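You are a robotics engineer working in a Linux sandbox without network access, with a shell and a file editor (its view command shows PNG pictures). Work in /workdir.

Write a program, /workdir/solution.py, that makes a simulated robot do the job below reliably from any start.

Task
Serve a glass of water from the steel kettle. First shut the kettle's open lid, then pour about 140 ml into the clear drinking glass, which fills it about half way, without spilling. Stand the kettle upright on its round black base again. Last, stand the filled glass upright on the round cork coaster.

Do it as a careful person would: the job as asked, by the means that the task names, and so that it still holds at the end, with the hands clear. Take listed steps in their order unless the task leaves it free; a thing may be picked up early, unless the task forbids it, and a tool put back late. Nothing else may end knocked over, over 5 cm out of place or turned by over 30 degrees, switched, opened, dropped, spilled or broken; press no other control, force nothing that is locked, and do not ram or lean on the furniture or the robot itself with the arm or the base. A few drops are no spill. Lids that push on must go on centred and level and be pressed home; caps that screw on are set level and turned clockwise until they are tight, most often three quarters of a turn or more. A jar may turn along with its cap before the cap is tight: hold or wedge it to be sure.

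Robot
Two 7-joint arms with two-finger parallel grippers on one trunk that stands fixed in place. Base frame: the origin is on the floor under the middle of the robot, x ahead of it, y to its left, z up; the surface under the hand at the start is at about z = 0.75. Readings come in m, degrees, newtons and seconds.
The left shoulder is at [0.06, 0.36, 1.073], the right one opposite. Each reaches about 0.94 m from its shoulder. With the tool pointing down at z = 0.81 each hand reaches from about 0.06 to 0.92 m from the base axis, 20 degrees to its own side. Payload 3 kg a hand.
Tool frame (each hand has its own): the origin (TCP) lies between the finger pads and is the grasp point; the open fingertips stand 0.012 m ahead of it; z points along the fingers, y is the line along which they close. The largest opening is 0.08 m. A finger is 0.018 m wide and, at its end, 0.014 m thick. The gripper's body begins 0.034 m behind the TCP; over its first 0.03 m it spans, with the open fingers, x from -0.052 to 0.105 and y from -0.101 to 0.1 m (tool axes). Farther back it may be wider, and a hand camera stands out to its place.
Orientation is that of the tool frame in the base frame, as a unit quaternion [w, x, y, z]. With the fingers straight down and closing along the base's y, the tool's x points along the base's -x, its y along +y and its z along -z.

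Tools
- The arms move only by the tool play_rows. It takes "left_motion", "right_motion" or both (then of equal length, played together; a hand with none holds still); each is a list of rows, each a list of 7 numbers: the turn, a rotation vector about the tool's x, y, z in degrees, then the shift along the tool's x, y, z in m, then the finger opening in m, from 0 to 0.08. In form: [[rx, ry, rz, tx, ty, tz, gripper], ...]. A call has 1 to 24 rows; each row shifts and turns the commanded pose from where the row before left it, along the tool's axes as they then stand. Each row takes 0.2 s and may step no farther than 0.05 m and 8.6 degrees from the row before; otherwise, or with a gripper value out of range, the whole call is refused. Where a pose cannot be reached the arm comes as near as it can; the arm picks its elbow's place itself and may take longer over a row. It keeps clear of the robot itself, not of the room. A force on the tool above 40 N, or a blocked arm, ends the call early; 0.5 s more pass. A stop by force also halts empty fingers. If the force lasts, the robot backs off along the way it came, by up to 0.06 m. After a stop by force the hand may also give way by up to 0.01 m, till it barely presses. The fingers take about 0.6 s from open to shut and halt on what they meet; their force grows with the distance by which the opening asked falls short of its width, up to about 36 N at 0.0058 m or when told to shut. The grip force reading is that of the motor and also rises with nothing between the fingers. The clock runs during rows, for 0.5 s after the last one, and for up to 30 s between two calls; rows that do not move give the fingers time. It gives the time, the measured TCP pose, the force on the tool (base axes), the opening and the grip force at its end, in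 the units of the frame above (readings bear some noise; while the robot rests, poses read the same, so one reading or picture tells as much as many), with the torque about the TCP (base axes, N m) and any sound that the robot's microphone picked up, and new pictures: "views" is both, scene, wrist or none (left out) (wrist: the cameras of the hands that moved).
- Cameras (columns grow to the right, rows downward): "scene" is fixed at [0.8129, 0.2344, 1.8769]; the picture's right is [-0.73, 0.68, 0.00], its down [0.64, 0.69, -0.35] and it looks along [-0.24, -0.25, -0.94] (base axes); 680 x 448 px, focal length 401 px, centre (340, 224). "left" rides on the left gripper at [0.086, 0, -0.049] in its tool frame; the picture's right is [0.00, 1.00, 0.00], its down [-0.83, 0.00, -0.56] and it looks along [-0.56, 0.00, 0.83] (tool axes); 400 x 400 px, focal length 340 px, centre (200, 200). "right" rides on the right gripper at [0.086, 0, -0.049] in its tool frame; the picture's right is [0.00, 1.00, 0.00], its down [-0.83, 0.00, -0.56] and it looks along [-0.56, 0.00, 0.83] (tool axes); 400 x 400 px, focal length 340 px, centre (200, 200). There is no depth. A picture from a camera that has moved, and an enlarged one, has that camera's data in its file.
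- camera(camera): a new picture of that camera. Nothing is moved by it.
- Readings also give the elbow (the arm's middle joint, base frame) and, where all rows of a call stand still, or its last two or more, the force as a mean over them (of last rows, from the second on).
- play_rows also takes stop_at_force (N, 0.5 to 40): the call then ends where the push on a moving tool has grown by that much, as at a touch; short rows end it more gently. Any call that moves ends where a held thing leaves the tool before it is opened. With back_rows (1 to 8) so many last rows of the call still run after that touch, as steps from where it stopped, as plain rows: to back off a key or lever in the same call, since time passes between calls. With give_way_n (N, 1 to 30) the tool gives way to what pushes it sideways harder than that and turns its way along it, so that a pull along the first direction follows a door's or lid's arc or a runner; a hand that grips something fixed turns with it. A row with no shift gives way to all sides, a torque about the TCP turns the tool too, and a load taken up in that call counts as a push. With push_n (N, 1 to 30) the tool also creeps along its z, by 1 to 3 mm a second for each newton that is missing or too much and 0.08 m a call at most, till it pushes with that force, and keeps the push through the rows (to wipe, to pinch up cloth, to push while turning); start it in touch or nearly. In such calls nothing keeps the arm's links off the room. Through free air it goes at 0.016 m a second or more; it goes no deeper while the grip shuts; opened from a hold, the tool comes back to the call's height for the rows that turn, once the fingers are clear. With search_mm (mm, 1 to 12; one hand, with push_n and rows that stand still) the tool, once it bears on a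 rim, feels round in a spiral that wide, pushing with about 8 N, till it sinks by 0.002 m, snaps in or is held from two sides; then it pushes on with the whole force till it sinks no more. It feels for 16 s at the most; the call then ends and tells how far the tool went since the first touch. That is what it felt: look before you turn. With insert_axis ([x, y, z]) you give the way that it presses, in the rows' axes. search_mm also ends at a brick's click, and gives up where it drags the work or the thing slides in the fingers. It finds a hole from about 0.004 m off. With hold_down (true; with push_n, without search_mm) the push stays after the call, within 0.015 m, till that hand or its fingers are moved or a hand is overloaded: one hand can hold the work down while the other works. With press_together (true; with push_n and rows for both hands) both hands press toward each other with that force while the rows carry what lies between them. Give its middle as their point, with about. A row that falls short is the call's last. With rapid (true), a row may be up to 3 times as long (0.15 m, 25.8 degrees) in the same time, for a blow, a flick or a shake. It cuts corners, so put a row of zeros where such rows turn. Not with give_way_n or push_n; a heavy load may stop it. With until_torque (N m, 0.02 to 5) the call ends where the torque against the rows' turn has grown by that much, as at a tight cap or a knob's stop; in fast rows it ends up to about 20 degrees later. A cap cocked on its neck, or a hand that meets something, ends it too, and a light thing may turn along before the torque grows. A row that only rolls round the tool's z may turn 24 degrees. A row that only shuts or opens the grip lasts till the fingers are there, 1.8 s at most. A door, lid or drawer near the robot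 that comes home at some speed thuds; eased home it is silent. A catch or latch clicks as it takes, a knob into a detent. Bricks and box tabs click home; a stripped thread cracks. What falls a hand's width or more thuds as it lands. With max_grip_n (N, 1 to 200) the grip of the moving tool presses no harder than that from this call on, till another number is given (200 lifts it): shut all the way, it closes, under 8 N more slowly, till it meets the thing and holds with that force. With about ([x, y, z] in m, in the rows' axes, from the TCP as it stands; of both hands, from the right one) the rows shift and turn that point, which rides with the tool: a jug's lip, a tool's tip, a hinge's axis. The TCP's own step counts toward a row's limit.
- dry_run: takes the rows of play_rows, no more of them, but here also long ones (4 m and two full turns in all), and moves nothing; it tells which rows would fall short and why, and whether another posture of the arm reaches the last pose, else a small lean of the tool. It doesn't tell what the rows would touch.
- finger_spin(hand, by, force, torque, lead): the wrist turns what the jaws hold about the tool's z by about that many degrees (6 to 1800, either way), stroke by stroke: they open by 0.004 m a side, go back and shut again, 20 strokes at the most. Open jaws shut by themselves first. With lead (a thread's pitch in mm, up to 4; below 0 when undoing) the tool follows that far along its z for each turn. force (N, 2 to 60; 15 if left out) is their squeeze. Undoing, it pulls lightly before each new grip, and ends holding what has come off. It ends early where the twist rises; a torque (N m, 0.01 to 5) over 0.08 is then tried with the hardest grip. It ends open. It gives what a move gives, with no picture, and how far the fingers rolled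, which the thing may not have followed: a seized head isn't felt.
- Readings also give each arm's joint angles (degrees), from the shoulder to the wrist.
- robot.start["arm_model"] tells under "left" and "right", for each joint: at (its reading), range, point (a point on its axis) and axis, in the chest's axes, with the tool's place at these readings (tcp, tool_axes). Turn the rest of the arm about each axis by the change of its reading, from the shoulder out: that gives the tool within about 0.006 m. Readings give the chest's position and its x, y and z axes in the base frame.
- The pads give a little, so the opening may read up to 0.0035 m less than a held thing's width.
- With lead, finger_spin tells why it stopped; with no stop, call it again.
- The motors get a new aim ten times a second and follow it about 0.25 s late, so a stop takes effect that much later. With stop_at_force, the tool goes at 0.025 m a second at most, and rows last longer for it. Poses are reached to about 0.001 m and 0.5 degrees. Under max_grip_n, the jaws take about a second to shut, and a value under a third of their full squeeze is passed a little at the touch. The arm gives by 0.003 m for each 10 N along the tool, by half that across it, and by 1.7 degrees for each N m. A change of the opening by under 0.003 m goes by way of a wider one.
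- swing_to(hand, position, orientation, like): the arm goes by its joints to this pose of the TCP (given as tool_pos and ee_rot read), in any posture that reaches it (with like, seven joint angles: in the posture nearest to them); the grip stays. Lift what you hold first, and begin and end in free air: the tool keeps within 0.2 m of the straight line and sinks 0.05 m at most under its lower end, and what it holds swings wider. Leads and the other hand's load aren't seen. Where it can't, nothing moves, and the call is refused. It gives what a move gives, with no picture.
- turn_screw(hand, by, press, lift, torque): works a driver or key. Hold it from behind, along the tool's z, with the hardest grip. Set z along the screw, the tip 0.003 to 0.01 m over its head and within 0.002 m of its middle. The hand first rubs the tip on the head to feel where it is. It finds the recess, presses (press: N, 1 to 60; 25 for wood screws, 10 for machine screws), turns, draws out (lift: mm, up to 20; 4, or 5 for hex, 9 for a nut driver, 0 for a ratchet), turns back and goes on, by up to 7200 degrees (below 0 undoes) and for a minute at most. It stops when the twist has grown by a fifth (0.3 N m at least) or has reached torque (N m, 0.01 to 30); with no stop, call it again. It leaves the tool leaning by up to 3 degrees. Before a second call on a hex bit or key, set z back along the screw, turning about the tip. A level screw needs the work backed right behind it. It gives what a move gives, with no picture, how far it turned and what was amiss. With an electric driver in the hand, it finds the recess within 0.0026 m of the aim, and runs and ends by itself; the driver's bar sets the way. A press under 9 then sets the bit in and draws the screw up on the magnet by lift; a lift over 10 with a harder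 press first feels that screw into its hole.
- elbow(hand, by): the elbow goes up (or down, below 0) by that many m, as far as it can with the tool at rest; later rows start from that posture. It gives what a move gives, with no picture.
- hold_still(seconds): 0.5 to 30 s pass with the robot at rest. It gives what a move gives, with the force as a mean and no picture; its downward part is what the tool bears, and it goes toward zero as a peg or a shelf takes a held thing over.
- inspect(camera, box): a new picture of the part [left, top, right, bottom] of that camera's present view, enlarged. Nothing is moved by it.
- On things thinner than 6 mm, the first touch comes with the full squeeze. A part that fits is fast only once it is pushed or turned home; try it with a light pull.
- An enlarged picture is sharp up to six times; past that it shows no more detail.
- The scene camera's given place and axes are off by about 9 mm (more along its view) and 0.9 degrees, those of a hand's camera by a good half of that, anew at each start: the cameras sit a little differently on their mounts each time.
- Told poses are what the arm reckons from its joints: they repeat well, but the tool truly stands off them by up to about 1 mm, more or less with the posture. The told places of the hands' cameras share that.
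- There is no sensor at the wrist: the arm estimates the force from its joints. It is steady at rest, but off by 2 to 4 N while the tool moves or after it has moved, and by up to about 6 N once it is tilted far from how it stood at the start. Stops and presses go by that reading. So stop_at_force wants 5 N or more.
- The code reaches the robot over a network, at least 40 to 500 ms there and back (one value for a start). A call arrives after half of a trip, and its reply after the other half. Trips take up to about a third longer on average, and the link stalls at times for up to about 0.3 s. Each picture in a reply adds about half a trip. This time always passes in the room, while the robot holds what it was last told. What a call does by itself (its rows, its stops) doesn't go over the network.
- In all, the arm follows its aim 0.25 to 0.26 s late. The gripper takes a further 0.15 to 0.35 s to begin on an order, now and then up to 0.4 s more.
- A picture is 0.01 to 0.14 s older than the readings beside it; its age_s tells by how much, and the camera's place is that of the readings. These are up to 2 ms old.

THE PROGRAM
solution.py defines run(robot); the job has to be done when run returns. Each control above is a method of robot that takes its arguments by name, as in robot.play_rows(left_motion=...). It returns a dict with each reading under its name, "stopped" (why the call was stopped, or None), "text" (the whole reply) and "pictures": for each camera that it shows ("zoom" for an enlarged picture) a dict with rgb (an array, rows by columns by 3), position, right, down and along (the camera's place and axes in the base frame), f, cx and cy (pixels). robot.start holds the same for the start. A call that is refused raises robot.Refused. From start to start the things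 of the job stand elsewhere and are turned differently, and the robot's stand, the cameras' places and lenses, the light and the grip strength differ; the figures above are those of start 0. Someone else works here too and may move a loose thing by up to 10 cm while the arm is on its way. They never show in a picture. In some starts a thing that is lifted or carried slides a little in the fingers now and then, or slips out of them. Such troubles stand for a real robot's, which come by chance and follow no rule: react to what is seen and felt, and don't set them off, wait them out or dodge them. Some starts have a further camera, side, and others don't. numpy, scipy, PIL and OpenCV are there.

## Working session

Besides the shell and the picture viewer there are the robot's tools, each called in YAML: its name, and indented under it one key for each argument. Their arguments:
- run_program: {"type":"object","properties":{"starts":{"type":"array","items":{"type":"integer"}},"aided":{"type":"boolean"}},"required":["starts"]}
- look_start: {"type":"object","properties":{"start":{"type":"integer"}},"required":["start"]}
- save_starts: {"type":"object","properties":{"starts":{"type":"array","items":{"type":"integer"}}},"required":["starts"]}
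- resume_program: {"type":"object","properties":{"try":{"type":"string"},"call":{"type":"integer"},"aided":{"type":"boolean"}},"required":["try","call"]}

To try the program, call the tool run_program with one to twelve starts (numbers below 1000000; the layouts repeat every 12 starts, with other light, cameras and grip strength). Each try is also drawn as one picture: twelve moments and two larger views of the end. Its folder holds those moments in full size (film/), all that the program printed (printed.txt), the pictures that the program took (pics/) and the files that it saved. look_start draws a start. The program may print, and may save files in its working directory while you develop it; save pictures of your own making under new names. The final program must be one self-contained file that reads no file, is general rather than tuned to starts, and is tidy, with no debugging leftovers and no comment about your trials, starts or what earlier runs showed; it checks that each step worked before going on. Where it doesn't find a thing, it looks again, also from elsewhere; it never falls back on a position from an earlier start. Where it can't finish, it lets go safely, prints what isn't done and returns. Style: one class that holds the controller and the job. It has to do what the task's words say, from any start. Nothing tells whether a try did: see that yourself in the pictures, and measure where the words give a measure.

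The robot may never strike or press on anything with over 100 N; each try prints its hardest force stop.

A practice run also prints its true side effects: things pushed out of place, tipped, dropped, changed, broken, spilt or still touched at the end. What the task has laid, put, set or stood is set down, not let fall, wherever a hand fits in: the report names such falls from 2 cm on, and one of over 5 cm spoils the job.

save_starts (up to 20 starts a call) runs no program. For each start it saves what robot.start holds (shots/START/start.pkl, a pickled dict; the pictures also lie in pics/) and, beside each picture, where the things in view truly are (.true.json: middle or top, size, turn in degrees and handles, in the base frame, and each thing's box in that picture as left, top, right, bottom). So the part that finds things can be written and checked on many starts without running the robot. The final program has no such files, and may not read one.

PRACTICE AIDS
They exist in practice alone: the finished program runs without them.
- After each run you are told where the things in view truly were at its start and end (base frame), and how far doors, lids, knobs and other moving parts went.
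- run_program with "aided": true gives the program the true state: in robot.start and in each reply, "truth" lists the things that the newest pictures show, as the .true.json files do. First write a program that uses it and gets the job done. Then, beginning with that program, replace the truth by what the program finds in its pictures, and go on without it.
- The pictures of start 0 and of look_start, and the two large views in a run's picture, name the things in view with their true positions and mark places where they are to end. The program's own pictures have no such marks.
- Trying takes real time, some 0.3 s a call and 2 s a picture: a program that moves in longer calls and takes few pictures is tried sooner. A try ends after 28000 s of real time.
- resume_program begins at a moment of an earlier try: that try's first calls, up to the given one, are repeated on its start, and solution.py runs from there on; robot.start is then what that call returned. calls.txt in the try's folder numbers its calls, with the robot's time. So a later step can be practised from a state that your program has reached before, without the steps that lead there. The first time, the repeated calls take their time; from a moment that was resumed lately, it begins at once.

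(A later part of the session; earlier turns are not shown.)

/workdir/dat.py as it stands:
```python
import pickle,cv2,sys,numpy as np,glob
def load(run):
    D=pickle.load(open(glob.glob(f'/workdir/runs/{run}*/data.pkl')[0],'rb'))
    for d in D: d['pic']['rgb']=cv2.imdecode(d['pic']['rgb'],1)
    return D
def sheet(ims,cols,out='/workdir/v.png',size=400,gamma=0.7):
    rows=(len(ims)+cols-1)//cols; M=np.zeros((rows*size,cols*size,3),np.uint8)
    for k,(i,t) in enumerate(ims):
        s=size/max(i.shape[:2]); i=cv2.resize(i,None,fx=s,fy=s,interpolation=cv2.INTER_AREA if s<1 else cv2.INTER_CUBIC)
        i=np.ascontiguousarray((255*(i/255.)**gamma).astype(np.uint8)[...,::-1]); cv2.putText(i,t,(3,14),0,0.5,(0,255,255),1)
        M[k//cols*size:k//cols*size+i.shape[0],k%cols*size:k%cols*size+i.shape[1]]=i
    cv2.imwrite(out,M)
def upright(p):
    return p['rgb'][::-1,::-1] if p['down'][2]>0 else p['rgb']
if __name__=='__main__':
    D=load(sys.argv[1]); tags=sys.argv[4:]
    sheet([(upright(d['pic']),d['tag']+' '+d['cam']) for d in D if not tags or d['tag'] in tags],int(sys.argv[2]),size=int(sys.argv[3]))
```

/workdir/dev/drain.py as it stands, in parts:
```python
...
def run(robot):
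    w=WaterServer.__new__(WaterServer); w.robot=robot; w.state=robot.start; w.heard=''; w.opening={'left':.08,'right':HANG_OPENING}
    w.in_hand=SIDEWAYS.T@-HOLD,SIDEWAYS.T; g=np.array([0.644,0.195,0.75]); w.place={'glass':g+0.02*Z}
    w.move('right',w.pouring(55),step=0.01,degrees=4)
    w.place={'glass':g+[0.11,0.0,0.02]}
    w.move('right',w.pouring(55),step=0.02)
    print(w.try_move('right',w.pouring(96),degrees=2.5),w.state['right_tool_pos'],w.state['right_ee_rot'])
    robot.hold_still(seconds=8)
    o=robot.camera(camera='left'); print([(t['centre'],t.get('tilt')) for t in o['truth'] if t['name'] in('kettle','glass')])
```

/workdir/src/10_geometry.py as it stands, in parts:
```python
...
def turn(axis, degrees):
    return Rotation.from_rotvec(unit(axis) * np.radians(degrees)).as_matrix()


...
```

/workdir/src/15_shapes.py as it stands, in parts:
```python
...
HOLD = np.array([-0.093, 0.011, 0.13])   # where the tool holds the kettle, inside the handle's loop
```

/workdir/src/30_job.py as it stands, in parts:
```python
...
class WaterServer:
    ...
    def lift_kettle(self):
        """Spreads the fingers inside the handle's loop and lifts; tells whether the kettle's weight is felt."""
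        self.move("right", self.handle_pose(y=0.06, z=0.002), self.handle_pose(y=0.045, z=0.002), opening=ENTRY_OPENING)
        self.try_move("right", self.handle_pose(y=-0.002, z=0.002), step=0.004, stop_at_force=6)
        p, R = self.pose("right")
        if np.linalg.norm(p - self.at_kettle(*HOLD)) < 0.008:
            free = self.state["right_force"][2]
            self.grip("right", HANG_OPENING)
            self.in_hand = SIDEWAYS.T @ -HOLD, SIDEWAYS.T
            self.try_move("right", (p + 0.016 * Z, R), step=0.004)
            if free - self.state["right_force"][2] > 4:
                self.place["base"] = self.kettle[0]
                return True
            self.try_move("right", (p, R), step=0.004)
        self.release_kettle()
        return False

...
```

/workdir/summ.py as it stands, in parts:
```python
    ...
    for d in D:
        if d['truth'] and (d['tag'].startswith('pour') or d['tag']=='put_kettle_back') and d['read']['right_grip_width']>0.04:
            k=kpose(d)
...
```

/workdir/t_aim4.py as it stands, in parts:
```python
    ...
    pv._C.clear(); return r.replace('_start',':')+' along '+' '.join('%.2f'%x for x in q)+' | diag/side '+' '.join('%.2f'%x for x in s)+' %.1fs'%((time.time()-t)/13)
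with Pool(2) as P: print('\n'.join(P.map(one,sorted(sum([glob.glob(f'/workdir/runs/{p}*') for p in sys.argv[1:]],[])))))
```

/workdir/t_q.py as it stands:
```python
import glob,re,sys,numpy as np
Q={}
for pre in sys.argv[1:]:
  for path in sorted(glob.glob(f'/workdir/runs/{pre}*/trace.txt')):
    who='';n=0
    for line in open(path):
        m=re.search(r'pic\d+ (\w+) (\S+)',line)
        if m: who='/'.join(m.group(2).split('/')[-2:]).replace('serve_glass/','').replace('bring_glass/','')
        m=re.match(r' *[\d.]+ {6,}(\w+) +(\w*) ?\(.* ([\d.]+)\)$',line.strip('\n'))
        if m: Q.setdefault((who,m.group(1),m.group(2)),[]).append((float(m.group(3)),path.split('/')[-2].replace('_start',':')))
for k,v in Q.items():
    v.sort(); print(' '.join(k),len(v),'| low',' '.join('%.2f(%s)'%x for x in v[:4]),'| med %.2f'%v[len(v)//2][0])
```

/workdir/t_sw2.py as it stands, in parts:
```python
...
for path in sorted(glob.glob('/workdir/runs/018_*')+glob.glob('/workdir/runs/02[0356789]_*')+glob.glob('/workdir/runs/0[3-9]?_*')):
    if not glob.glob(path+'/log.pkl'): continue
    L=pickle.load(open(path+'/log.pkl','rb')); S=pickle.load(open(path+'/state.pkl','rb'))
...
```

run_program:
  starts: [203,204,205,207,208,209,211,212,215,216,218,219]

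```text
start 203: the program ran to its end; ended at 207 s after 164 calls; force stops 0; side effects: none; picture: runs/030_start203/film.png
truly, at the start (base frame, m): kettle lid middle [0.832, 0.001, 0.996], turned to 79.9 degrees (shut 0.0, open 80.0); kettle middle [0.832, 0.008, 0.858], turned -93.0 degrees; glass middle [0.639, 0.432, 0.8], turned -120.0 degrees; coaster top [0.39, 0.104, 0.756], turned 172.0 degrees; wall socket switch middle [0.419, 0.541, 1.076], turned to 0.0 degrees (shut 0.0, open 14.0); spray trigger middle [0.686, -0.23, 0.917], turned to -0.0 degrees (shut 0.0, open 20.0); kettle switch middle [0.828, -0.066, 0.947], turned to 0.0 degrees (shut 0.0, open 14.0); hair dryer middle [0.81, 0.474, 1.168], turned -89.0 degrees; spray bottle middle [0.665, -0.236, 0.853], turned -165.0 degrees; coiled cord middle [0.773, 0.491, 1.014]; red cloth middle [0.682, -0.131, 0.761], its own corners [[0.625, -0.186, 0.756], [0.609, -0.174, 0.757], [0.744, -0.171, 0.759], [0.758, -0.164, 0.756]], 43% lying open
truly, at the end (base frame, m): kettle lid middle [0.834, 0.035, 0.942], turned to -0.0 degrees (shut 0.0, open 80.0); kettle middle [0.834, 0.008, 0.858], turned -90.0 degrees; glass middle [0.391, 0.102, 0.806], turned -152.0 degrees; wall socket switch middle [0.419, 0.541, 1.076], turned to 0.0 degrees (shut 0.0, open 14.0)
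truly, parts that move: kettle lid turns from 0 (shut) to 80 (open) degrees: 79.9 at the start, -0 to 79.9 on the way, -0 at the end; wall socket switch turns from 0 (shut) to 14 (open) degrees: 0 at the start, 0 to 0 on the way, 0 at the end; spray trigger turns from 0 (shut) to 20 (open) degrees: -0 at the start, -0 to -0 on the way, -0 at the end; kettle switch turns from 0 (shut) to 14 (open) degrees: 0 at the start, 0 to 0 on the way, 0 at the end; kettle socket switch turns from 0 (shut) to 14 (open) degrees: 14 at the start, 14 to 14 on the way, 14 at the end; left desk drawer slides from 0 (shut) to 350 (open) mm: 0 at the start, 0 to 0 on the way, 0 at the end
Served about 140 ml.
t 206.7 real 1035

start 204: the program ran to its end; ended at 242 s after 143 calls; force stops 0; side effects: none; picture: runs/030_start204/film.png
truly, at the start (base frame, m): kettle lid middle [0.832, 0.051, 0.996], turned to 79.9 degrees (shut 0.0, open 80.0); kettle middle [0.832, 0.058, 0.858], turned -93.0 degrees; glass middle [0.755, 0.38, 0.8], turned 98.0 degrees; coaster top [0.35, -0.117, 0.756], turned 128.0 degrees; spray trigger middle [0.686, -0.18, 0.917], turned to -0.0 degrees (shut 0.0, open 20.0); kettle switch middle [0.828, -0.016, 0.947], turned to 0.0 degrees (shut 0.0, open 14.0); spray bottle middle [0.665, -0.186, 0.853], turned -165.0 degrees; red cloth middle [0.682, -0.081, 0.761], its own corners [[0.625, -0.136, 0.756], [0.609, -0.124, 0.757], [0.744, -0.121, 0.759], [0.758, -0.114, 0.756]], 43% lying open; tray middle [0.71, -0.117, 0.759], turned -93.0 degrees; coiled cord middle [0.773, 0.541, 1.014]; coaster middle [0.35, -0.117, 0.753], turned 128.0 degrees
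truly, at the end (base frame, m): kettle lid middle [0.832, 0.087, 0.942], turned to -0.0 degrees (shut 0.0, open 80.0); kettle middle [0.83, 0.06, 0.858], turned -95.0 degrees; glass middle [0.349, -0.12, 0.806], turned 99.0 degrees
truly, parts that move: kettle lid turns from 0 (shut) to 80 (open) degrees: 79.9 at the start, -0 to 79.9 on the way, -0 at the end; spray trigger turns from 0 (shut) to 20 (open) degrees: -0 at the start, -0 to -0 on the way, -0 at the end; kettle switch turns from 0 (shut) to 14 (open) degrees: 0 at the start, 0 to 0 on the way, 0 at the end; kettle socket switch turns from 0 (shut) to 14 (open) degrees: 14 at the start, 14 to 14 on the way, 14 at the end; middle desk drawer slides from 0 (shut) to 350 (open) mm: 0 at the start, 0 to 0 on the way, 0 at the end
Served about 139 ml.
t 242.1 real 1115

start 205: the program ran to its end; ended at 243 s after 143 calls; force stops 0; side effects: none; picture: runs/030_start205/film.png
truly, at the start (base frame, m): kettle lid middle [0.882, 0.001, 0.996], turned to 79.9 degrees (shut 0.0, open 80.0); kettle middle [0.882, 0.008, 0.858], turned -93.0 degrees; glass middle [0.576, -0.026, 0.8], turned 12.0 degrees; coaster top [0.399, 0.196, 0.756], turned -74.0 degrees; coiled cord middle [0.823, 0.491, 1.014]; spray trigger middle [0.736, -0.23, 0.917], turned to -0.0 degrees (shut 0.0, open 20.0); spray bottle middle [0.715, -0.236, 0.853], turned -165.0 degrees
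truly, at the end (base frame, m): kettle lid middle [0.883, 0.035, 0.942], turned to -0.0 degrees (shut 0.0, open 80.0); kettle middle [0.884, 0.008, 0.858], turned -88.0 degrees; glass middle [0.399, 0.196, 0.806], turned 12.0 degrees
truly, parts that move: kettle lid turns from 0 (shut) to 80 (open) degrees: 79.9 at the start, -0 to 79.9 on the way, -0 at the end; spray trigger turns from 0 (shut) to 20 (open) degrees: -0 at the start, -0 to -0 on the way, -0 at the end; kettle switch turns from 0 (shut) to 14 (open) degrees: 0 at the start, 0 to 0 on the way, 0 at the end; kettle socket switch turns from 0 (shut) to 14 (open) degrees: 14 at the start, 14 to 14 on the way, 14 at the end; left desk drawer slides from 0 (shut) to 350 (open) mm: 0 at the start, 0 to 0 on the way, 0 at the end; middle desk drawer slides from 0 (shut) to 350 (open) mm: 0 at the start, 0 to 0 on the way, 0 at the end
Served about 140 ml.
t 242.8 real 1136

start 207: the program ran to its end; ended at 175 s after 143 calls; force stops 0; side effects: none; picture: runs/030_start207/film.png
truly, at the start (base frame, m): kettle lid middle [0.782, 0.001, 0.996], turned to 79.9 degrees (shut 0.0, open 80.0); kettle middle [0.782, 0.008, 0.858], turned -93.0 degrees; glass middle [0.503, 0.398, 0.8], turned 148.0 degrees; coaster top [0.367, 0.161, 0.756], turned 43.0 degrees; wall socket switch middle [0.369, 0.541, 1.076], turned to 0.0 degrees (shut 0.0, open 14.0); hair dryer middle [0.76, 0.474, 1.168], turned -89.0 degrees; hair dryer switch middle [0.751, 0.464, 1.128], slid to -0.0 (shut 0.0, open 0.012); hair dryer lead middle [0.723, 0.542, 1.217]; kettle switch middle [0.778, -0.066, 0.947], turned to 0.0 degrees (shut 0.0, open 14.0); spray trigger middle [0.636, -0.23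, 0.917], turned to -0.0 degrees (shut 0.0, open 20.0); coiled cord middle [0.723, 0.491, 1.014]; spray bottle middle [0.615, -0.236, 0.853], turned -165.0 degrees; red cloth middle [0.632, -0.131, 0.761], its own corners [[0.575, -0.186, 0.756], [0.559, -0.174, 0.757], [0.694, -0.171, 0.759], [0.708, -0.164, 0.756]], 43% lying open; tray middle [0.66, -0.167, 0.759], turned -93.0 degrees
truly, at the end (base frame, m): kettle lid middle [0.784, 0.034, 0.942], turned to -0.0 degrees (shut 0.0, open 80.0); kettle middle [0.783, 0.007, 0.858], turned -93.0 degrees; glass middle [0.367, 0.16, 0.806], turned 117.0 degrees; coaster top [0.367, 0.161, 0.756], turned 43.0 degrees; wall socket switch middle [0.369, 0.541, 1.076], turned to 0.0 degrees (shut 0.0, open 14.0); hair dryer lead middle [0.723, 0.542, 1.217]; hair dryer middle [0.76, 0.474, 1.168], turned -89.0 degrees; hair dryer switch middle [0.751, 0.464, 1.128], slid to -0.0 (shut 0.0, open 0.012)
truly, parts that move: kettle lid turns from 0 (shut) to 80 (open) degrees: 79.9 at the start, -0 to 79.9 on the way, -0 at the end; wall socket switch turns from 0 (shut) to 14 (open) degrees: 0 at the start, 0 to 0 on the way, 0 at the end; hair dryer switch slides from 0 (shut) to 12 (open) mm: -0 at the start, -0 to -0 on the way, -0 at the end; kettle switch turns from 0 (shut) to 14 (open) degrees: 0 at the start, 0 to 0 on the way, 0 at the end; spray trigger turns from 0 (shut) to 20 (open) degrees: -0 at the start, -0 to -0 on the way, -0 at the end; kettle socket switch turns from 0 (shut) to 14 (open) degrees: 14 at the start, 14 to 14 on the way, 14 at the end; left desk drawer slides from 0 (shut) to 350 (open) mm: 0 at the start, 0 to 0 on the way, 0 at the end
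Served about 145 ml.
t 175.3 real 1017

start 208: the program ran to its end; ended at 188 s after 149 calls; force stops 0; side effects: none; picture: runs/030_start208/film.png
truly, at the start (base frame, m): kettle lid middle [0.832, 0.001, 0.996], turned to 79.9 degrees (shut 0.0, open 80.0); kettle middle [0.832, 0.008, 0.858], turned -93.0 degrees; glass middle [0.46, 0.268, 0.8], turned 42.0 degrees; coaster top [0.362, 0.011, 0.756], turned -163.0 degrees; wall socket switch middle [0.419, 0.541, 1.076], turned to 0.0 degrees (shut 0.0, open 14.0); spray trigger middle [0.686, -0.23, 0.917], turned to -0.0 degrees (shut 0.0, open 20.0); coiled cord middle [0.773, 0.491, 1.014]; kettle switch middle [0.828, -0.066, 0.947], turned to 0.0 degrees (shut 0.0, open 14.0)
truly, at the end (base frame, m): kettle lid middle [0.835, 0.031, 0.942], turned to -0.0 degrees (shut 0.0, open 80.0); kettle middle [0.835, 0.004, 0.858], turned -88.0 degrees; glass middle [0.362, 0.01, 0.806], turned 42.0 degrees; coaster top [0.362, 0.011, 0.756], turned -163.0 degrees
truly, parts that move: kettle lid turns from 0 (shut) to 80 (open) degrees: 79.9 at the start, -0 to 79.9 on the way, -0 at the end; wall socket switch turns from 0 (shut) to 14 (open) degrees: 0 at the start, 0 to 0 on the way, 0 at the end; spray trigger turns from 0 (shut) to 20 (open) degrees: -0 at the start, -0 to -0 on the way, -0 at the end; kettle switch turns from 0 (shut) to 14 (open) degrees: 0 at the start, 0 to 0 on the way, 0 at the end; kettle socket switch turns from 0 (shut) to 14 (open) degrees: 14 at the start, 14 to 14 on the way, 14 at the end; left desk drawer slides from 0 (shut) to 350 (open) mm: 0 at the start, 0 to 0 on the way, 0 at the end
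Served about 145 ml.
t 188.0 real 1030

start 209: the program ran to its end; ended at 214 s after 171 calls; force stops 1, the hardest at 40 N; side effects: none; picture: runs/030_start209/film.png
truly, at the start (base frame, m): kettle lid middle [0.882, 0.001, 0.996], turned to 79.9 degrees (shut 0.0, open 80.0); kettle middle [0.882, 0.008, 0.858], turned -93.0 degrees; glass middle [0.496, 0.009, 0.8], turned 168.0 degrees; coaster top [0.462, -0.205, 0.756], turned 145.0 degrees; spray trigger middle [0.736, -0.23, 0.917], turned to -0.0 degrees (shut 0.0, open 20.0); spray bottle middle [0.715, -0.236, 0.853], turned -165.0 degrees; coaster middle [0.462, -0.205, 0.753], turned 145.0 degrees; coiled cord middle [0.823, 0.491, 1.014]; kettle switch middle [0.878, -0.066, 0.947], turned to 0.0 degrees (shut 0.0, open 14.0); red cloth middle [0.732, -0.131, 0.761], its own corners [[0.675, -0.186, 0.756], [0.659, -0.175, 0.757], [0.794, -0.171, 0.759], [0.808, -0.164, 0.756]], 43% lying open
truly, at the end (base frame, m): kettle lid middle [0.881, 0.04, 0.942], turned to -0.0 degrees (shut 0.0, open 80.0); kettle middle [0.879, 0.013, 0.858], turned -95.0 degrees; glass middle [0.462, -0.205, 0.806], turned 154.0 degrees; coaster top [0.462, -0.205, 0.756], turned 145.0 degrees
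truly, parts that move: kettle lid turns from 0 (shut) to 80 (open) degrees: 79.9 at the start, -0 to 79.9 on the way, -0 at the end; spray trigger turns from 0 (shut) to 20 (open) degrees: -0 at the start, -0 to -0 on the way, -0 at the end; kettle switch turns from 0 (shut) to 14 (open) degrees: 0 at the start, 0 to 0 on the way, 0 at the end; kettle socket switch turns from 0 (shut) to 14 (open) degrees: 14 at the start, 14 to 14 on the way, 14 at the end; left desk drawer slides from 0 (shut) to 350 (open) mm: 0 at the start, 0 to 0 on the way, 0 at the end; middle desk drawer slides from 0 (shut) to 350 (open) mm: 0 at the start, 0 to 0 on the way, 0 at the end
Served about 148 ml.
t 213.5 real 1102

start 211: the program ran to its end; ended at 217 s after 156 calls; force stops 0; side effects: none; picture: runs/030_start211/film.png
truly, at the start (base frame, m): kettle lid middle [0.832, 0.001, 0.996], turned to 79.9 degrees (shut 0.0, open 80.0); kettle middle [0.832, 0.008, 0.858], turned -93.0 degrees; glass middle [0.464, 0.186, 0.8], turned 104.0 degrees; coaster top [0.432, -0.272, 0.756], turned -36.0 degrees; spray trigger middle [0.686, -0.23, 0.917], turned to -0.0 degrees (shut 0.0, open 20.0); kettle switch middle [0.828, -0.066, 0.947], turned to 0.0 degrees (shut 0.0, open 14.0); spray bottle middle [0.665, -0.236, 0.853], turned -165.0 degrees; red cloth middle [0.682, -0.131, 0.761], its own corners [[0.625, -0.186, 0.756], [0.609, -0.174, 0.757], [0.744, -0.171, 0.759], [0.758, -0.164, 0.756]], 43% lying open; tray middle [0.71, -0.167, 0.759], turned -93.0 degrees; coaster middle [0.432, -0.272, 0.753], turned -36.0 degrees
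truly, at the end (base frame, m): kettle lid middle [0.832, 0.04, 0.942], turned to -0.0 degrees (shut 0.0, open 80.0); kettle middle [0.832, 0.013, 0.858], turned -91.0 degrees; glass middle [0.43, -0.27, 0.806], turned 104.0 degrees; coaster top [0.432, -0.272, 0.756], turned -36.0 degrees
truly, parts that move: kettle lid turns from 0 (shut) to 80 (open) degrees: 79.9 at the start, -0 to 79.9 on the way, -0 at the end; spray trigger turns from 0 (shut) to 20 (open) degrees: -0 at the start, -0 to -0 on the way, -0 at the end; kettle switch turns from 0 (shut) to 14 (open) degrees: 0 at the start, 0 to 0 on the way, 0 at the end; kettle socket switch turns from 0 (shut) to 14 (open) degrees: 14 at the start, 14 to 14 on the way, 14 at the end; left desk drawer slides from 0 (shut) to 350 (open) mm: 0 at the start, 0 to 0 on the way, 0 at the end
Served about 144 ml.
t 216.5 real 1086

start 212: the program ran to its end; ended at 180 s after 145 calls; force stops 0; side effects: none; picture: runs/030_start212/film.png
truly, at the start (base frame, m): kettle lid middle [0.832, 0.001, 0.996], turned to 79.9 degrees (shut 0.0, open 80.0); kettle middle [0.832, 0.008, 0.858], turned -93.0 degrees; glass middle [0.755, 0.3, 0.8], turned 35.0 degrees; coaster top [0.464, -0.107, 0.756], turned 115.0 degrees; spray trigger middle [0.686, -0.23, 0.917], turned to -0.0 degrees (shut 0.0, open 20.0); kettle switch middle [0.828, -0.066, 0.947], turned to 0.0 degrees (shut 0.0, open 14.0); wall socket switch middle [0.419, 0.541, 1.076], turned to 0.0 degrees (shut 0.0, open 14.0); spray bottle middle [0.665, -0.236, 0.853], turned -165.0 degrees; hair dryer middle [0.81, 0.474, 1.168], turned -89.0 degrees; coiled cord middle [0.773, 0.491, 1.014]; hair dryer lead middle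 [0.773, 0.542, 1.217]; red cloth middle [0.682, -0.131, 0.761], its own corners [[0.625, -0.186, 0.756], [0.609, -0.174, 0.757], [0.744, -0.171, 0.759], [0.758, -0.164, 0.756]], 43% lying open; tray middle [0.71, -0.167, 0.759], turned -93.0 degrees; coaster middle [0.464, -0.107, 0.753], turned 115.0 degrees
truly, at the end (base frame, m): kettle lid middle [0.83, 0.035, 0.942], turned to -0.0 degrees (shut 0.0, open 80.0); kettle middle [0.832, 0.008, 0.858], turned -87.0 degrees; glass middle [0.467, -0.109, 0.806], turned 36.0 degrees; coaster top [0.464, -0.107, 0.756], turned 115.0 degrees
truly, parts that move: kettle lid turns from 0 (shut) to 80 (open) degrees: 79.9 at the start, -0 to 79.9 on the way, -0 at the end; spray trigger turns from 0 (shut) to 20 (open) degrees: -0 at the start, -0 to -0 on the way, -0 at the end; kettle switch turns from 0 (shut) to 14 (open) degrees: 0 at the start, 0 to 0 on the way, 0 at the end; wall socket switch turns from 0 (shut) to 14 (open) degrees: 0 at the start, 0 to 0 on the way, 0 at the end; kettle socket switch turns from 0 (shut) to 14 (open) degrees: 14 at the start, 14 to 14 on the way, 14 at the end; left desk drawer slides from 0 (shut) to 350 (open) mm: 0 at the start, 0 to 0 on the way, 0 at the end
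Served about 142 ml.
t 180.1 real 1002

start 215: the program ran to its end; ended at 239 s after 143 calls; force stops 0; side effects: none; picture: runs/030_start215/film.png
truly, at the start (base frame, m): kettle lid middle [0.832, 0.001, 0.996], turned to 79.9 degrees (shut 0.0, open 80.0); kettle middle [0.832, 0.008, 0.858], turned -93.0 degrees; glass middle [0.639, 0.432, 0.8], turned -120.0 degrees; coaster top [0.39, 0.104, 0.756], turned 172.0 degrees; wall socket switch middle [0.419, 0.541, 1.076], turned to 0.0 degrees (shut 0.0, open 14.0); spray trigger middle [0.686, -0.23, 0.917], turned to -0.0 degrees (shut 0.0, open 20.0); hair dryer middle [0.81, 0.474, 1.168], turned -89.0 degrees; coiled cord middle [0.773, 0.491, 1.014]; hair dryer lead middle [0.773, 0.542, 1.217]; kettle switch middle [0.828, -0.066, 0.947], turned to 0.0 degrees (shut 0.0, open 14.0); spray bottle middle [0.665, -0.236, 0.853], turned -165.0 degrees
truly, at the end (base frame, m): kettle lid middle [0.83, 0.039, 0.942], turned to -0.0 degrees (shut 0.0, open 80.0); kettle middle [0.831, 0.011, 0.858], turned -89.0 degrees; glass middle [0.39, 0.104, 0.806], turned -119.0 degrees; wall socket switch middle [0.419, 0.541, 1.076], turned to 0.0 degrees (shut 0.0, open 14.0)
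truly, parts that move: kettle lid turns from 0 (shut) to 80 (open) degrees: 79.9 at the start, -0 to 79.9 on the way, -0 at the end; wall socket switch turns from 0 (shut) to 14 (open) degrees: 0 at the start, 0 to 0 on the way, 0 at the end; spray trigger turns from 0 (shut) to 20 (open) degrees: -0 at the start, -0 to -0 on the way, -0 at the end; kettle switch turns from 0 (shut) to 14 (open) degrees: 0 at the start, 0 to 0 on the way, 0 at the end; kettle socket switch turns from 0 (shut) to 14 (open) degrees: 14 at the start, 14 to 14 on the way, 14 at the end; left desk drawer slides from 0 (shut) to 350 (open) mm: 0 at the start, 0 to 0 on the way, 0 at the end
Served about 138 ml.
t 238.7 real 1126

start 216: the program ran to its end; ended at 218 s after 162 calls; force stops 0; side effects: none; picture: runs/030_start216/film.png
truly, at the start (base frame, m): kettle lid middle [0.832, 0.051, 0.996], turned to 79.9 degrees (shut 0.0, open 80.0); kettle middle [0.832, 0.058, 0.858], turned -93.0 degrees; glass middle [0.755, 0.38, 0.8], turned 98.0 degrees; coaster top [0.35, -0.117, 0.756], turned 128.0 degrees; spray trigger middle [0.686, -0.18, 0.917], turned to -0.0 degrees (shut 0.0, open 20.0); kettle switch middle [0.828, -0.016, 0.947], turned to 0.0 degrees (shut 0.0, open 14.0); spray bottle middle [0.665, -0.186, 0.853], turned -165.0 degrees; red cloth middle [0.682, -0.081, 0.761], its own corners [[0.625, -0.136, 0.756], [0.609, -0.124, 0.757], [0.744, -0.121, 0.759], [0.758, -0.114, 0.756]], 43% lying open; tray middle [0.71, -0.117, 0.759], turned -93.0 degrees; hair dryer middle [0.81, 0.524, 1.168], turned -89.0 degrees
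truly, at the end (base frame, m): kettle lid middle [0.833, 0.088, 0.942], turned to -0.0 degrees (shut 0.0, open 80.0); kettle middle [0.834, 0.061, 0.858], turned -88.0 degrees; glass middle [0.351, -0.116, 0.806], turned 102.0 degrees
truly, parts that move: kettle lid turns from 0 (shut) to 80 (open) degrees: 79.9 at the start, -0 to 79.9 on the way, -0 at the end; spray trigger turns from 0 (shut) to 20 (open) degrees: -0 at the start, -0 to -0 on the way, -0 at the end; kettle switch turns from 0 (shut) to 14 (open) degrees: 0 at the start, 0 to 0 on the way, 0 at the end; kettle socket switch turns from 0 (shut) to 14 (open) degrees: 14 at the start, 14 to 14 on the way, 14 at the end; middle desk drawer slides from 0 (shut) to 350 (open) mm: 0 at the start, 0 to 0 on the way, 0 at the end
Served about 143 ml.
t 217.9 real 1079

start 218: the program ran to its end; ended at 192 s after 134 calls; force stops 0; side effects: none; picture: runs/030_start218/film.png
truly, at the start (base frame, m): kettle lid middle [0.832, 0.051, 0.996], turned to 79.9 degrees (shut 0.0, open 80.0); kettle middle [0.832, 0.058, 0.858], turned -93.0 degrees; glass middle [0.577, 0.441, 0.8], turned 5.0 degrees; coaster top [0.519, 0.217, 0.756], turned -156.0 degrees; spray trigger middle [0.686, -0.18, 0.917], turned to -0.0 degrees (shut 0.0, open 20.0); kettle switch middle [0.828, -0.016, 0.947], turned to 0.0 degrees (shut 0.0, open 14.0); spray bottle middle [0.665, -0.186, 0.853], turned -165.0 degrees; red cloth middle [0.682, -0.081, 0.761], its own corners [[0.625, -0.136, 0.756], [0.609, -0.124, 0.757], [0.744, -0.121, 0.759], [0.758, -0.114, 0.756]], 43% lying open; tray middle [0.71, -0.117, 0.759], turned -93.0 degrees; coiled cord middle [0.773, 0.541, 1.014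]; coaster middle [0.519, 0.217, 0.753], turned -156.0 degrees
truly, at the end (base frame, m): kettle lid middle [0.833, 0.088, 0.942], turned to -0.0 degrees (shut 0.0, open 80.0); kettle middle [0.833, 0.061, 0.858], turned -90.0 degrees; glass middle [0.522, 0.217, 0.806], turned 6.0 degrees
truly, parts that move: kettle lid turns from 0 (shut) to 80 (open) degrees: 79.9 at the start, -0 to 79.9 on the way, -0 at the end; spray trigger turns from 0 (shut) to 20 (open) degrees: -0 at the start, -0 to -0 on the way, -0 at the end; kettle switch turns from 0 (shut) to 14 (open) degrees: 0 at the start, 0 to 0 on the way, 0 at the end; kettle socket switch turns from 0 (shut) to 14 (open) degrees: 14 at the start, 14 to 14 on the way, 14 at the end; left desk drawer slides from 0 (shut) to 350 (open) mm: 0 at the start, 0 to 0 on the way, 0 at the end
Served about 140 ml.
t 191.4 real 1015

start 219: the program ran to its end; ended at 182 s after 144 calls; force stops 0; side effects: none; picture: runs/030_start219/film.png
truly, at the start (base frame, m): kettle lid middle [0.782, 0.001, 0.996], turned to 79.9 degrees (shut 0.0, open 80.0); kettle middle [0.782, 0.008, 0.858], turned -93.0 degrees; glass middle [0.503, 0.398, 0.8], turned 148.0 degrees; coaster top [0.367, 0.161, 0.756], turned 43.0 degrees; kettle switch middle [0.778, -0.066, 0.947], turned to 0.0 degrees (shut 0.0, open 14.0); spray trigger middle [0.636, -0.23, 0.917], turned to -0.0 degrees (shut 0.0, open 20.0); wall socket switch middle [0.369, 0.541, 1.076], turned to 0.0 degrees (shut 0.0, open 14.0); hair dryer middle [0.76, 0.474, 1.168], turned -89.0 degrees; coiled cord middle [0.723, 0.491, 1.014]; spray bottle middle [0.615, -0.236, 0.853], turned -165.0 degrees; red cloth middle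 [0.632, -0.131, 0.761], its own corners [[0.575, -0.186, 0.756], [0.559, -0.174, 0.757], [0.694, -0.171, 0.759], [0.708, -0.164, 0.756]], 43% lying open; tray middle [0.66, -0.167, 0.759], turned -93.0 degrees; kettle base middle [0.784, 0.035, 0.762], turned -93.0 degrees
truly, at the end (base frame, m): kettle lid middle [0.783, 0.035, 0.942], turned to -0.0 degrees (shut 0.0, open 80.0); kettle middle [0.783, 0.008, 0.858], turned -90.0 degrees; glass middle [0.368, 0.159, 0.806], turned 147.0 degrees; wall socket switch middle [0.369, 0.541, 1.076], turned to 0.0 degrees (shut 0.0, open 14.0)
truly, parts that move: kettle lid turns from 0 (shut) to 80 (open) degrees: 79.9 at the start, -0 to 79.9 on the way, -0 at the end; kettle switch turns from 0 (shut) to 14 (open) degrees: 0 at the start, 0 to 0 on the way, 0 at the end; spray trigger turns from 0 (shut) to 20 (open) degrees: -0 at the start, -0 to -0 on the way, -0 at the end; wall socket switch turns from 0 (shut) to 14 (open) degrees: 0 at the start, 0 to 0 on the way, 0 at the end; kettle socket switch turns from 0 (shut) to 14 (open) degrees: 14 at the start, 14 to 14 on the way, 14 at the end
Served about 143 ml.
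t 182.0 real 1007
```

```bash
cd /workdir; n=$(grep -n "STOP.*40\|STOP.*force" runs/030_start209/trace.txt | cut -c1-200); echo "$n"; L=$(grep -n "STOP" runs/030_start209/trace.txt | grep -v "seat_kettle\|set_glass_down\|lift_kettle" | head -1 | cut -d: -f1); sed -n "$((L-14)),$((L+30))p" runs/030_start209/trace.txt | cut -c1-210; python t_q.py 030 2>&1 | tail -30; python summ.py 030 2>&1 | cut -c1-260 | grep -v "lip in hand" | awk '{if($1=="glass"){o="";p="";for(i=3;i<=NF;i++){v=$i; if(v!=p)o=o" "v; p=v; sub(/\|/,"",p)} print "     w"o} else print}'
```

```text
65:  68.3 #50 play_ l bring_glass/set_glass_down [0.6877, 0.196, 0.8325] F [-0.7, -0.2, -0.5] w 0.0762 STOP stopped in row 3 (left hand): the force on the tool changed by as much as was asked; the com
66:  69.6 #51 play_ l bring_glass/set_glass_down [0.6878, 0.196, 0.8325] F [-0.3, -0.4, -1.1] w 0.0762 STOP stopped in row 3 (left hand): the force on the tool changed by as much as was asked; the com
83:  91.4 #65 play_ r take_kettle/lift_kettle [0.8662, -0.057, 0.8816] F [-4.7, -0.6, 5.6] w 0.0196 STOP stopped in row 12 (right hand): the force on the tool changed by as much as was asked; the comm
84:  92.6 #66 play_ r take_kettle/lift_kettle/grip [0.8653, -0.0575, 0.8796] F [-5.2, -1.3, 3.0] w 0.0514 STOP stopped in row 1 (right hand): the force on the tool passed its limit at 40 N (the readin
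150: 137.8 #109 play_ r put_kettle_back/seat_kettle [0.8603, -0.0519, 0.8802] F [-4.5, -1.8, 4.1] w 0.0551 STOP stopped in row 15 (right hand): the force on the tool changed by as much as was asked; t
178: 168.2 #131 play_ l serve_glass/bring_glass/set_glass_down [0.6472, 0.1964, 0.8403] F [2.4, 0.5, -2.4] w 0.0773 STOP stopped in row 3 (left hand): the force on the tool changed by as much as was a
179: 169.5 #132 play_ l serve_glass/bring_glass/set_glass_down [0.6471, 0.1965, 0.8403] F [1.7, 0.5, -2.7] w 0.0773 STOP stopped in row 3 (left hand): the force on the tool changed by as much as was a
218: 205.2 #165 play_ l serve_glass/bring_glass/set_glass_down [0.4605, -0.2046, 0.8266] F [0.6, 1.0, -1.0] w 0.0744 STOP stopped in row 7 (left hand): the force on the tool changed by as much as was 
calibrate finger_fit  24 | low 0.42(030:219) 0.42(030:207) 0.42(030:208) 0.43(030:209) | med 0.45
shut_lid/scan_for_kettle find_kettle  12 | low 0.57(030:219) 0.57(030:207) 0.62(030:211) 0.62(030:203) | med 0.63
shut_lid/look_at_lid find_kettle  24 | low 0.58(030:208) 0.59(030:208) 0.60(030:212) 0.61(030:207) | med 0.63
scan find_round rim_score 19 | low 0.29(030:205) 0.32(030:212) 0.32(030:208) 0.33(030:204) | med 0.71
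scan find_round cork_score 37 | low 0.29(030:212) 0.29(030:212) 0.30(030:204) 0.30(030:216) | med 0.64
hover find_round rim_score 87 | low 0.28(030:203) 0.48(030:208) 0.48(030:209) 0.50(030:208) | med 0.78
hover/scan find_round rim_score 1 | low 0.76(030:203) | med 0.76
draw_out_glass/scan find_round rim_score 1 | low 0.79(030:203) | med 0.79
bring_glass find_round rim_score 26 | low 0.70(030:212) 0.75(030:209) 0.76(030:207) 0.78(030:215) | med 0.86
take_kettle/face_handle find_kettle  12 | low 0.38(030:208) 0.38(030:215) 0.38(030:211) 0.39(030:212) | med 0.41
take_kettle/face_handle refine_kettle  12 | low 0.33(030:208) 0.34(030:211) 0.36(030:207) 0.36(030:215) | med 0.40
pour/zoom_on_glass aim_at_glass  60 | low 0.18(030:219) 0.18(030:212) 0.18(030:203) 0.18(030:207) | med 0.42
pour refine_held  12 | low 0.25(030:208) 0.29(030:207) 0.29(030:203) 0.29(030:215) | med 0.30
put_kettle_back/seat_kettle find_round base_score 12 | low 0.70(030:219) 0.70(030:203) 0.71(030:207) 0.71(030:205) | med 0.72
put_kettle_back/seat_kettle refine_held  12 | low 0.39(030:208) 0.43(030:209) 0.43(030:219) 0.45(030:207) | med 0.46
put_kettle_back find_kettle  12 | low 0.52(030:209) 0.52(030:208) 0.53(030:212) 0.53(030:215) | med 0.55
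centre_on_coaster find_round cork_score 18 | low 0.40(030:209) 0.41(030:212) 0.41(030:205) 0.41(030:203) | med 0.42
bring_glass find_round cork_score 12 | low 0.43(030:208) 0.48(030:209) 0.48(030:212) 0.48(030:219) | med 0.49
030_start203 ml [14, 33, 67, 93, 116, 132, 140]
     w |75.7 |74.8
030_start204 ml [35, 76, 111, 132, 139]
     w |75.2 |75.2
030_start205 ml [22, 53, 88, 118, 139, 140]
     w |76.2 |76.2
030_start207 ml [27, 51, 93, 110, 124, 140, 145]
     w |75.6 |76.2
030_start208 ml [0, 23, 52, 78, 106, 124, 140, 145]
     w |75.8 |76.2
030_start209 ml [8, 32, 56, 98, 113, 129, 139, 148]
     w |76.2 |75.1 77.3 |74.4
030_start211 ml [19, 39, 69, 104, 122, 139, 143]
     w |74.3 |74.3
030_start212 ml [15, 44, 67, 104, 114, 131, 141]
     w |75.8 |76.1
030_start215 ml [8, 46, 88, 111, 135, 138]
     w |75.0 |76.1
030_start216 ml [6, 31, 63, 95, 117, 133, 142]
     w |75.4 76.2 |74.2 |74.4
030_start218 ml [5, 31, 64, 102, 120, 137, 140]
     w |75.9 |75.2
030_start219 ml [9, 42, 63, 88, 118, 132, 142]
     w |75.6 |75.9sed: invalid option -- '1'
Usage: sed [OPTION]... {script-only-if-no-other-script} [input-file]...

  -n, --quiet, --silent
                 suppress automatic printing of pattern space
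      --debug
                 annotate program execution
  -e script, --expression=script
                 add the script to the commands to be executed
  -f script-file, --file=script-file
                 add the contents of script-file to the commands to be executed
  --follow-symlinks
                 follow symlinks when processing in place
  -i[SUFFIX], --in-place[=SUFFIX]
                 edit files in place (makes backup if SUFFIX supplied)
  -l N, --line-length=N
                 specify the desired line-wrap length for the 'l' command
  --posix
                 disable all GNU extensions.
  -E, -r, --regexp-extended
                 use extended regular expressions in the script
                 (for portability use POSIX -E).
  -s, --separate
                 consider files as separate rather than as a single,
                 continuous long stream.
      --sandbox
                 operate in sandbox mode (disable e/r/w commands).
  -u, --unbuffered
                 load minimal amounts of data from the input files and flush
                 the output buffers more often
  -z, --null-data
                 separate lines by NUL characters
      --help     display this help and exit
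      --version  output version information and exit

If no -e, --expression, -f, or --file option is given, then the first
non-option argument is taken as the sed script to interpret.  All
remaining arguments are names of input files; if no input files are
specified, then the standard input is read.

GNU sed home page: <https://www.gnu.org/software/sed/>.
General help using GNU software: <https://www.gnu.org/gethelp/>.
```

```bash
cd /workdir && sed -n 72,100p runs/030_start209/trace.txt | cut -c1-420; cat > t_lift.py <<'E'
from pv import *
for path in sorted(sum([glob.glob(f'/workdir/runs/{p}*') for p in sys.argv[1:]],[])):
    if not glob.glob(path+'/log.pkl'): continue
    L=pickle.load(open(path+'/log.pkl','rb')); T=open(path+'/trace.txt').read()
    ls=[l for l in L if 'lift_kettle' in l['who']][:4]
    m=re.search(r'\n[^\n]*refine_kettle +\(\[(.*?)\] (\S+) (\S+)\)',T)
    if not ls or not m: continue
    k=np.array([float(x) for x in m[1].split()]); A=turn(Z,float(m[2]))
    B=np.array([min((.784,.834,.884),key=lambda x:abs(x-k[0])),min((.035,.085),key=lambda x:abs(x-k[1])),.75])
    rel=lambda l:((np.array(l['right_tool_pos'])-k)@A-HOLD)*1000
    print(path[-12:].replace('_start',':'),'est-B',(((k-B)@A)[:2]*1000).round(1),'hd',m[2][:5],'in',rel(ls[1]).round(1),'S' if ls[1]['stopped'] else '-','F',(np.array(ls[1]['right_force'])@A).round(0),'| open',(np.array(ls[2]['right_force'])@A).round(0),ls[2]['right_grip_width'],'S' if ls[2]['stopped'] else '-','| lift',(np.array(ls[3]['right_force'])@A).round(0),ls[3]['right_grip_width'])
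E
python t_lift.py 023 028 030
```

```text
  75.3 #56 play_ l bring_glass/rise [0.6422, 0.1966, 0.9693] F [-0.7, 0.4, 1.6] w 0.0799 
  78.5 #57 swing l swing [0.5438, 0.3254, 1.0395] F [1.3, -2.6, 1.6] w 0.0799 
  79.7 #58 play_ l  [0.5424, 0.3254, 0.9097] F [0.0, -1.2, 2.2] w 0.0799 
  80.6 #59 play_ r take_kettle/face_handle/grip [0.3998, -0.5001, 1.2001] F [0.6, 0.7, -1.1] w 0.0799 
  83.4 #60 swing r take_kettle/face_handle/swing [0.7126, -0.019, 1.0797] F [-2.1, -0.8, 3.3] w 0.0799 
  83.4 #61 pic14 right take_kettle/face_handle 
  83.4       find_kettle  ([0.882  0.0348 0.75  ] 86.690 0.404)
  86.0 #62 play_ r take_kettle/face_handle [0.7071, -0.0188, 0.9013] F [-2.5, 1.5, 4.4] w 0.0799 
  86.0 #63 pic15 right take_kettle/face_handle 
  86.0       refine_kettle  ([0.8822 0.0346 0.75  ] 86.726 0.400)
  88.2 #64 play_ r take_kettle/lift_kettle [0.8204, -0.0564, 0.8811] F [-4.1, 1.0, 6.2] w 0.0196 
  91.4 #65 play_ r take_kettle/lift_kettle [0.8662, -0.057, 0.8816] F [-4.7, -0.6, 5.6] w 0.0196 STOP stopped in row 12 (right hand): the force on the tool changed by as much as was asked; the commanded pose now lies on the row's line, as far along as the tool got
  92.6 #66 play_ r take_kettle/lift_kettle/grip [0.8653, -0.0575, 0.8796] F [-5.2, -1.3, 3.0] w 0.0514 STOP stopped in row 1 (right hand): the force on the tool passed its limit at 40 N (the readings are from after the stop); the commanded pose is now the measured one
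  94.2 #67 play_ r take_kettle/lift_kettle [0.8664, -0.0563, 0.8961] F [-4.0, 0.9, -4.4] w 0.0536 
  97.7 #68 play_ r pour [0.6796, -0.0206, 0.9923] F [-3.0, -0.6, -5.4] w 0.0536 
  97.7 #69 pic16 left pour 
  97.7 #70 pic17 zoom pour/zoom_on_glass 
  97.7       aim_at_glass  (ypr[ 44.5   0.5 110.3] 0.582)
  97.7       aim_at_glass  (ypr[ 47.2  -0.6 111.8] 0.304)
  97.7       aim_at_glass  (ypr[ 45.8  -0.  111.7] 0.392)
  97.7       aim_at_glass  (ypr[ 45.3   0.2 109.6] 0.401)
  97.7       aim_at_glass  (ypr[ 4.60e+01 -1.00e-01  1.09e+02] 0.393)
 103.7 #71 play_ r pour [0.6737, 0.0445, 1.0048] F [-2.3, 0.7, -2.9] w 0.0551 
 103.7 #72 pic18 left pour 
 103.7       refine_held  ([ 0.6862 -0.0014  0.851 ] ypr[94.6 52.2  0. ] 0.311)
 104.9 #73 play_ r pour [0.6759, 0.0468, 1.004] F [-1.8, -0.1, -4.8] w 0.0551 
 104.9 #74 pic19 zoom pour/zoom_on_glass 
 104.9 #75 pic20 zoom pour/measure/zoom_on_glass 
 104.9       water_in  0.000
/023:28 est-B [-0.9 -0. ] hd 86.82 in [ 1.5 -0.9  1.6] - F [-3.  7. -1.] | open [ -3.   2. -11.] 0.0542 - | lift [ -2.   0. -12.] 0.0542
/023:35 est-B [ 0.1 -1. ] hd 86.19 in [0.3 2.  2.4] S F [-2.  2.  0.] | open [ 0.  1. -9.] 0.0545 - | lift [ -1.   2. -11.] 0.0548
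/023:36 est-B [-0.3  1. ] hd 86.67 in [0.8 0.6 2. ] S F [-2. -0. -2.] | open [ -2.   1. -11.] 0.0548 - | lift [ -3.   0. -13.] 0.0551
/023:37 est-B [0.4 2.1] hd 86.37 in [ 0.1 -0.5  2.1] S F [ 5.  0. -3.] | open [  5.   0. -10.] 0.0545 - | lift [  5.  -1. -13.] 0.0548
/023:38 est-B [0.7 1.1] hd 86.61 in [ 0.8 -0.4  1.1] - F [-1.  0. -0.] | open [ 1. -3. -8.] 0.0536 - | lift [  0.  -4. -10.] 0.0541
/023:41 est-B [-0.3  1. ] hd 86.72 in [ 0.1 -1.6  2.5] - F [ 2.  3. -0.] | open [ 3. -0. -9.] 0.054 - | lift [ 3.  0. -9.] 0.054
/023:42 est-B [0.8 1.2] hd 86.74 in [ 0.2 -0.5  1.7] - F [ 1. -0.  3.] | open [ 5. -2. -6.] 0.0542 - | lift [ 6. -2. -9.] 0.0545
/023:43 est-B [ 1.5 -1.9] hd 86.72 in [1.3 3.4 1.2] S F [-3. -3.  0.] | open [-5. -3. -6.] 0.0539 - | lift [ -2.  -2. -11.] 0.0545
/023:44 est-B [0.  1.6] hd 86.65 in [ 0.  -2.   1.3] - F [-2.  7.  5.] | open [ 1.  5. -3.] 0.0552 - | lift [-0.  4. -4.] 0.0555
/023:45 est-B [-0.8  0.5] hd 86.90 in [ 0.9 -0.5  1.6] - F [-2.  4.  2.] | open [-1.  1. -7.] 0.0542 - | lift [-2. -1. -8.] 0.0545
/023:46 est-B [1.6 1.4] hd 87.78 in [ 0.  -1.1  2.5] - F [-1.  2.  0.] | open [-0.  1. -9.] 0.0534 - | lift [  0.   1. -11.] 0.0537
028:100 est-B [0.4 2.6] hd 86.58 in [ 0.2 -1.4  2.5] S F [-3. -1. -1.] | open [-1. -1. -7.] 0.055 - | lift [ -0.  -1. -11.] 0.0552
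028:101 est-B [2.4 2. ] hd 87.80 in [-0.1 -0.3  2.5] - F [ 1.  1. -2.] | open [-1.  0. -6.] 0.0524 - | lift [  2.  -2. -11.] 0.0525
028:102 est-B [-1.8  1.6] hd 86.38 in [-0.9 -2.2  1.6] - F [1. 1. 2.] | open [-1.  1. -7.] 0.0549 - | lift [ -1.   1. -10.] 0.0552
028:103 est-B [-1.9  1.3] hd 86.47 in [-0.1 -1.9  1.6] - F [ 1.  2. -2.] | open [  3.   2. -11.] 0.0543 - | lift [  3.   3. -13.] 0.0547
028:104 est-B [-0.1  0.3] hd 86.80 in [ 1.6 -0.3  2.7] - F [ 1.  5. -0.] | open [ 1.  0. -8.] 0.0535 - | lift [  0.  -2. -12.] 0.0536
028:105 est-B [2. 2.] hd 87.49 in [ 0.3 -0.2  2.2] S F [-1.  2.  1.] | open [ 1.  2. -2.] 0.0544 - | lift [ 2. -0. -9.] 0.0549
028:106 est-B [-0.8  1.8] hd 85.92 in [ 1.  -1.9  2.1] - F [0. 2. 2.] | open [ 0.  2. -7.] 0.0541 - | lift [-0. -0. -8.] 0.0544
028:107 est-B [0.9 0.8] hd 87.19 in [1.2 0.1 2.4] - F [-2.  4. -1.] | open [  0.   0. -10.] 0.0537 - | lift [ -0.  -1. -10.] 0.0541
028:108 est-B [-1.  -0.6] hd 86.48 in [1.1 0.8 0.8] S F [-2.  1.  2.] | open [-0.  1. -8.] 0.0534 - | lift [-1. -0. -9.] 0.0537
028:109 est-B [2.8 3.1] hd 87.16 in [ 0.2 -1.1  1.8] - F [ 3.  5. -0.] | open [ 2.  3. -9.] 0.054 - | lift [  3.   3. -11.] 0.0542
028:110 est-B [-0.5 -2.4] hd 86.39 in [0.4 2.7 1.5] S F [0. 2. 4.] | open [ 1. -1. -6.] 0.0555 - | lift [ 0.  1. -8.] 0.0558
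028:111 est-B [2.6 1.6] hd 87.17 in [0.1 0.4 1.7] S F [-0.  1. -3.] | open [-3.  2. -7.] 0.055 - | lift [  0.   1. -14.] 0.0554
030:203 est-B [0.3 1.5] hd 86.30 in [ 0.5 -1.   2.5] - F [-1.  1. -0.] | open [-0.  1. -8.] 0.055 - | lift [-1. -0. -9.] 0.0554
030:204 est-B [-3.9  1.7] hd 85.48 in [ 0.5 -2.1  1.8] S F [ 3. -2.  0.] | open [ 3.  0. -8.] 0.0542 - | lift [  2.  -1. -10.] 0.0544
030:205 est-B [1.5 1.3] hd 86.90 in [-0.  -0.3  2.5] - F [-4.  2.  2.] | open [-4.  0. -8.] 0.0536 - | lift [-3.  0. -8.] 0.054
030:207 est-B [0.3 0.4] hd 86.59 in [ 0.1 -0.6  0.5] - F [-1.  4. -1.] | open [ -1.  -1. -10.] 0.0539 - | lift [ -0.  -2. -12.] 0.0542
030:208 est-B [ 1.  -2.3] hd 87.08 in [1.1 2.8 3. ] S F [ 0.  2. -2.] | open [  1.   2. -10.] 0.0547 - | lift [  0.   2. -12.] 0.055
030:209 est-B [-0.5  1.8] hd 86.72 in [ 0.6 -0.3  1.6] S F [-1.  5.  6.] | open [-2.  5.  3.] 0.0514 S | lift [ 1.  4. -4.] 0.0536
030:211 est-B [0.7 0.2] hd 87.05 in [1.2 1.3 2.4] S F [-2.  5.  2.] | open [-3.  4. -6.] 0.0545 - | lift [-3.  3. -8.] 0.0547
030:212 est-B [-0.5  1.3] hd 86.92 in [-0.3 -1.8  2.3] - F [1. 0. 3.] | open [ 0. -3. -5.] 0.0526 - | lift [ 1. -3. -5.] 0.0528
030:215 est-B [0.2 1. ] hd 87.32 in [ 0.9 -1.   2.7] - F [-0.  6.  1.] | open [ 1.  2. -7.] 0.0535 - | lift [  1.   1. -10.] 0.0538
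030:216 est-B [2.2 1.3] hd 87.26 in [0.1 0.6 1.4] S F [-1.  1. -0.] | open [ 1.  0. -8.] 0.0549 - | lift [ -0.  -0. -10.] 0.0553
030:218 est-B [0.3 0.6] hd 86.95 in [0.6 1.2 1.6] S F [-4.  0. -2.] | open [ -3.   0. -10.] 0.0541 - | lift [ -4.   1. -13.] 0.0545
030:219 est-B [2.  1.6] hd 86.96 in [-0.6 -0.9  2.8] - F [1. 6. 2.] | open [ 3.  3. -6.] 0.0532 - | lift [ 4.  2. -8.] 0.0535
```

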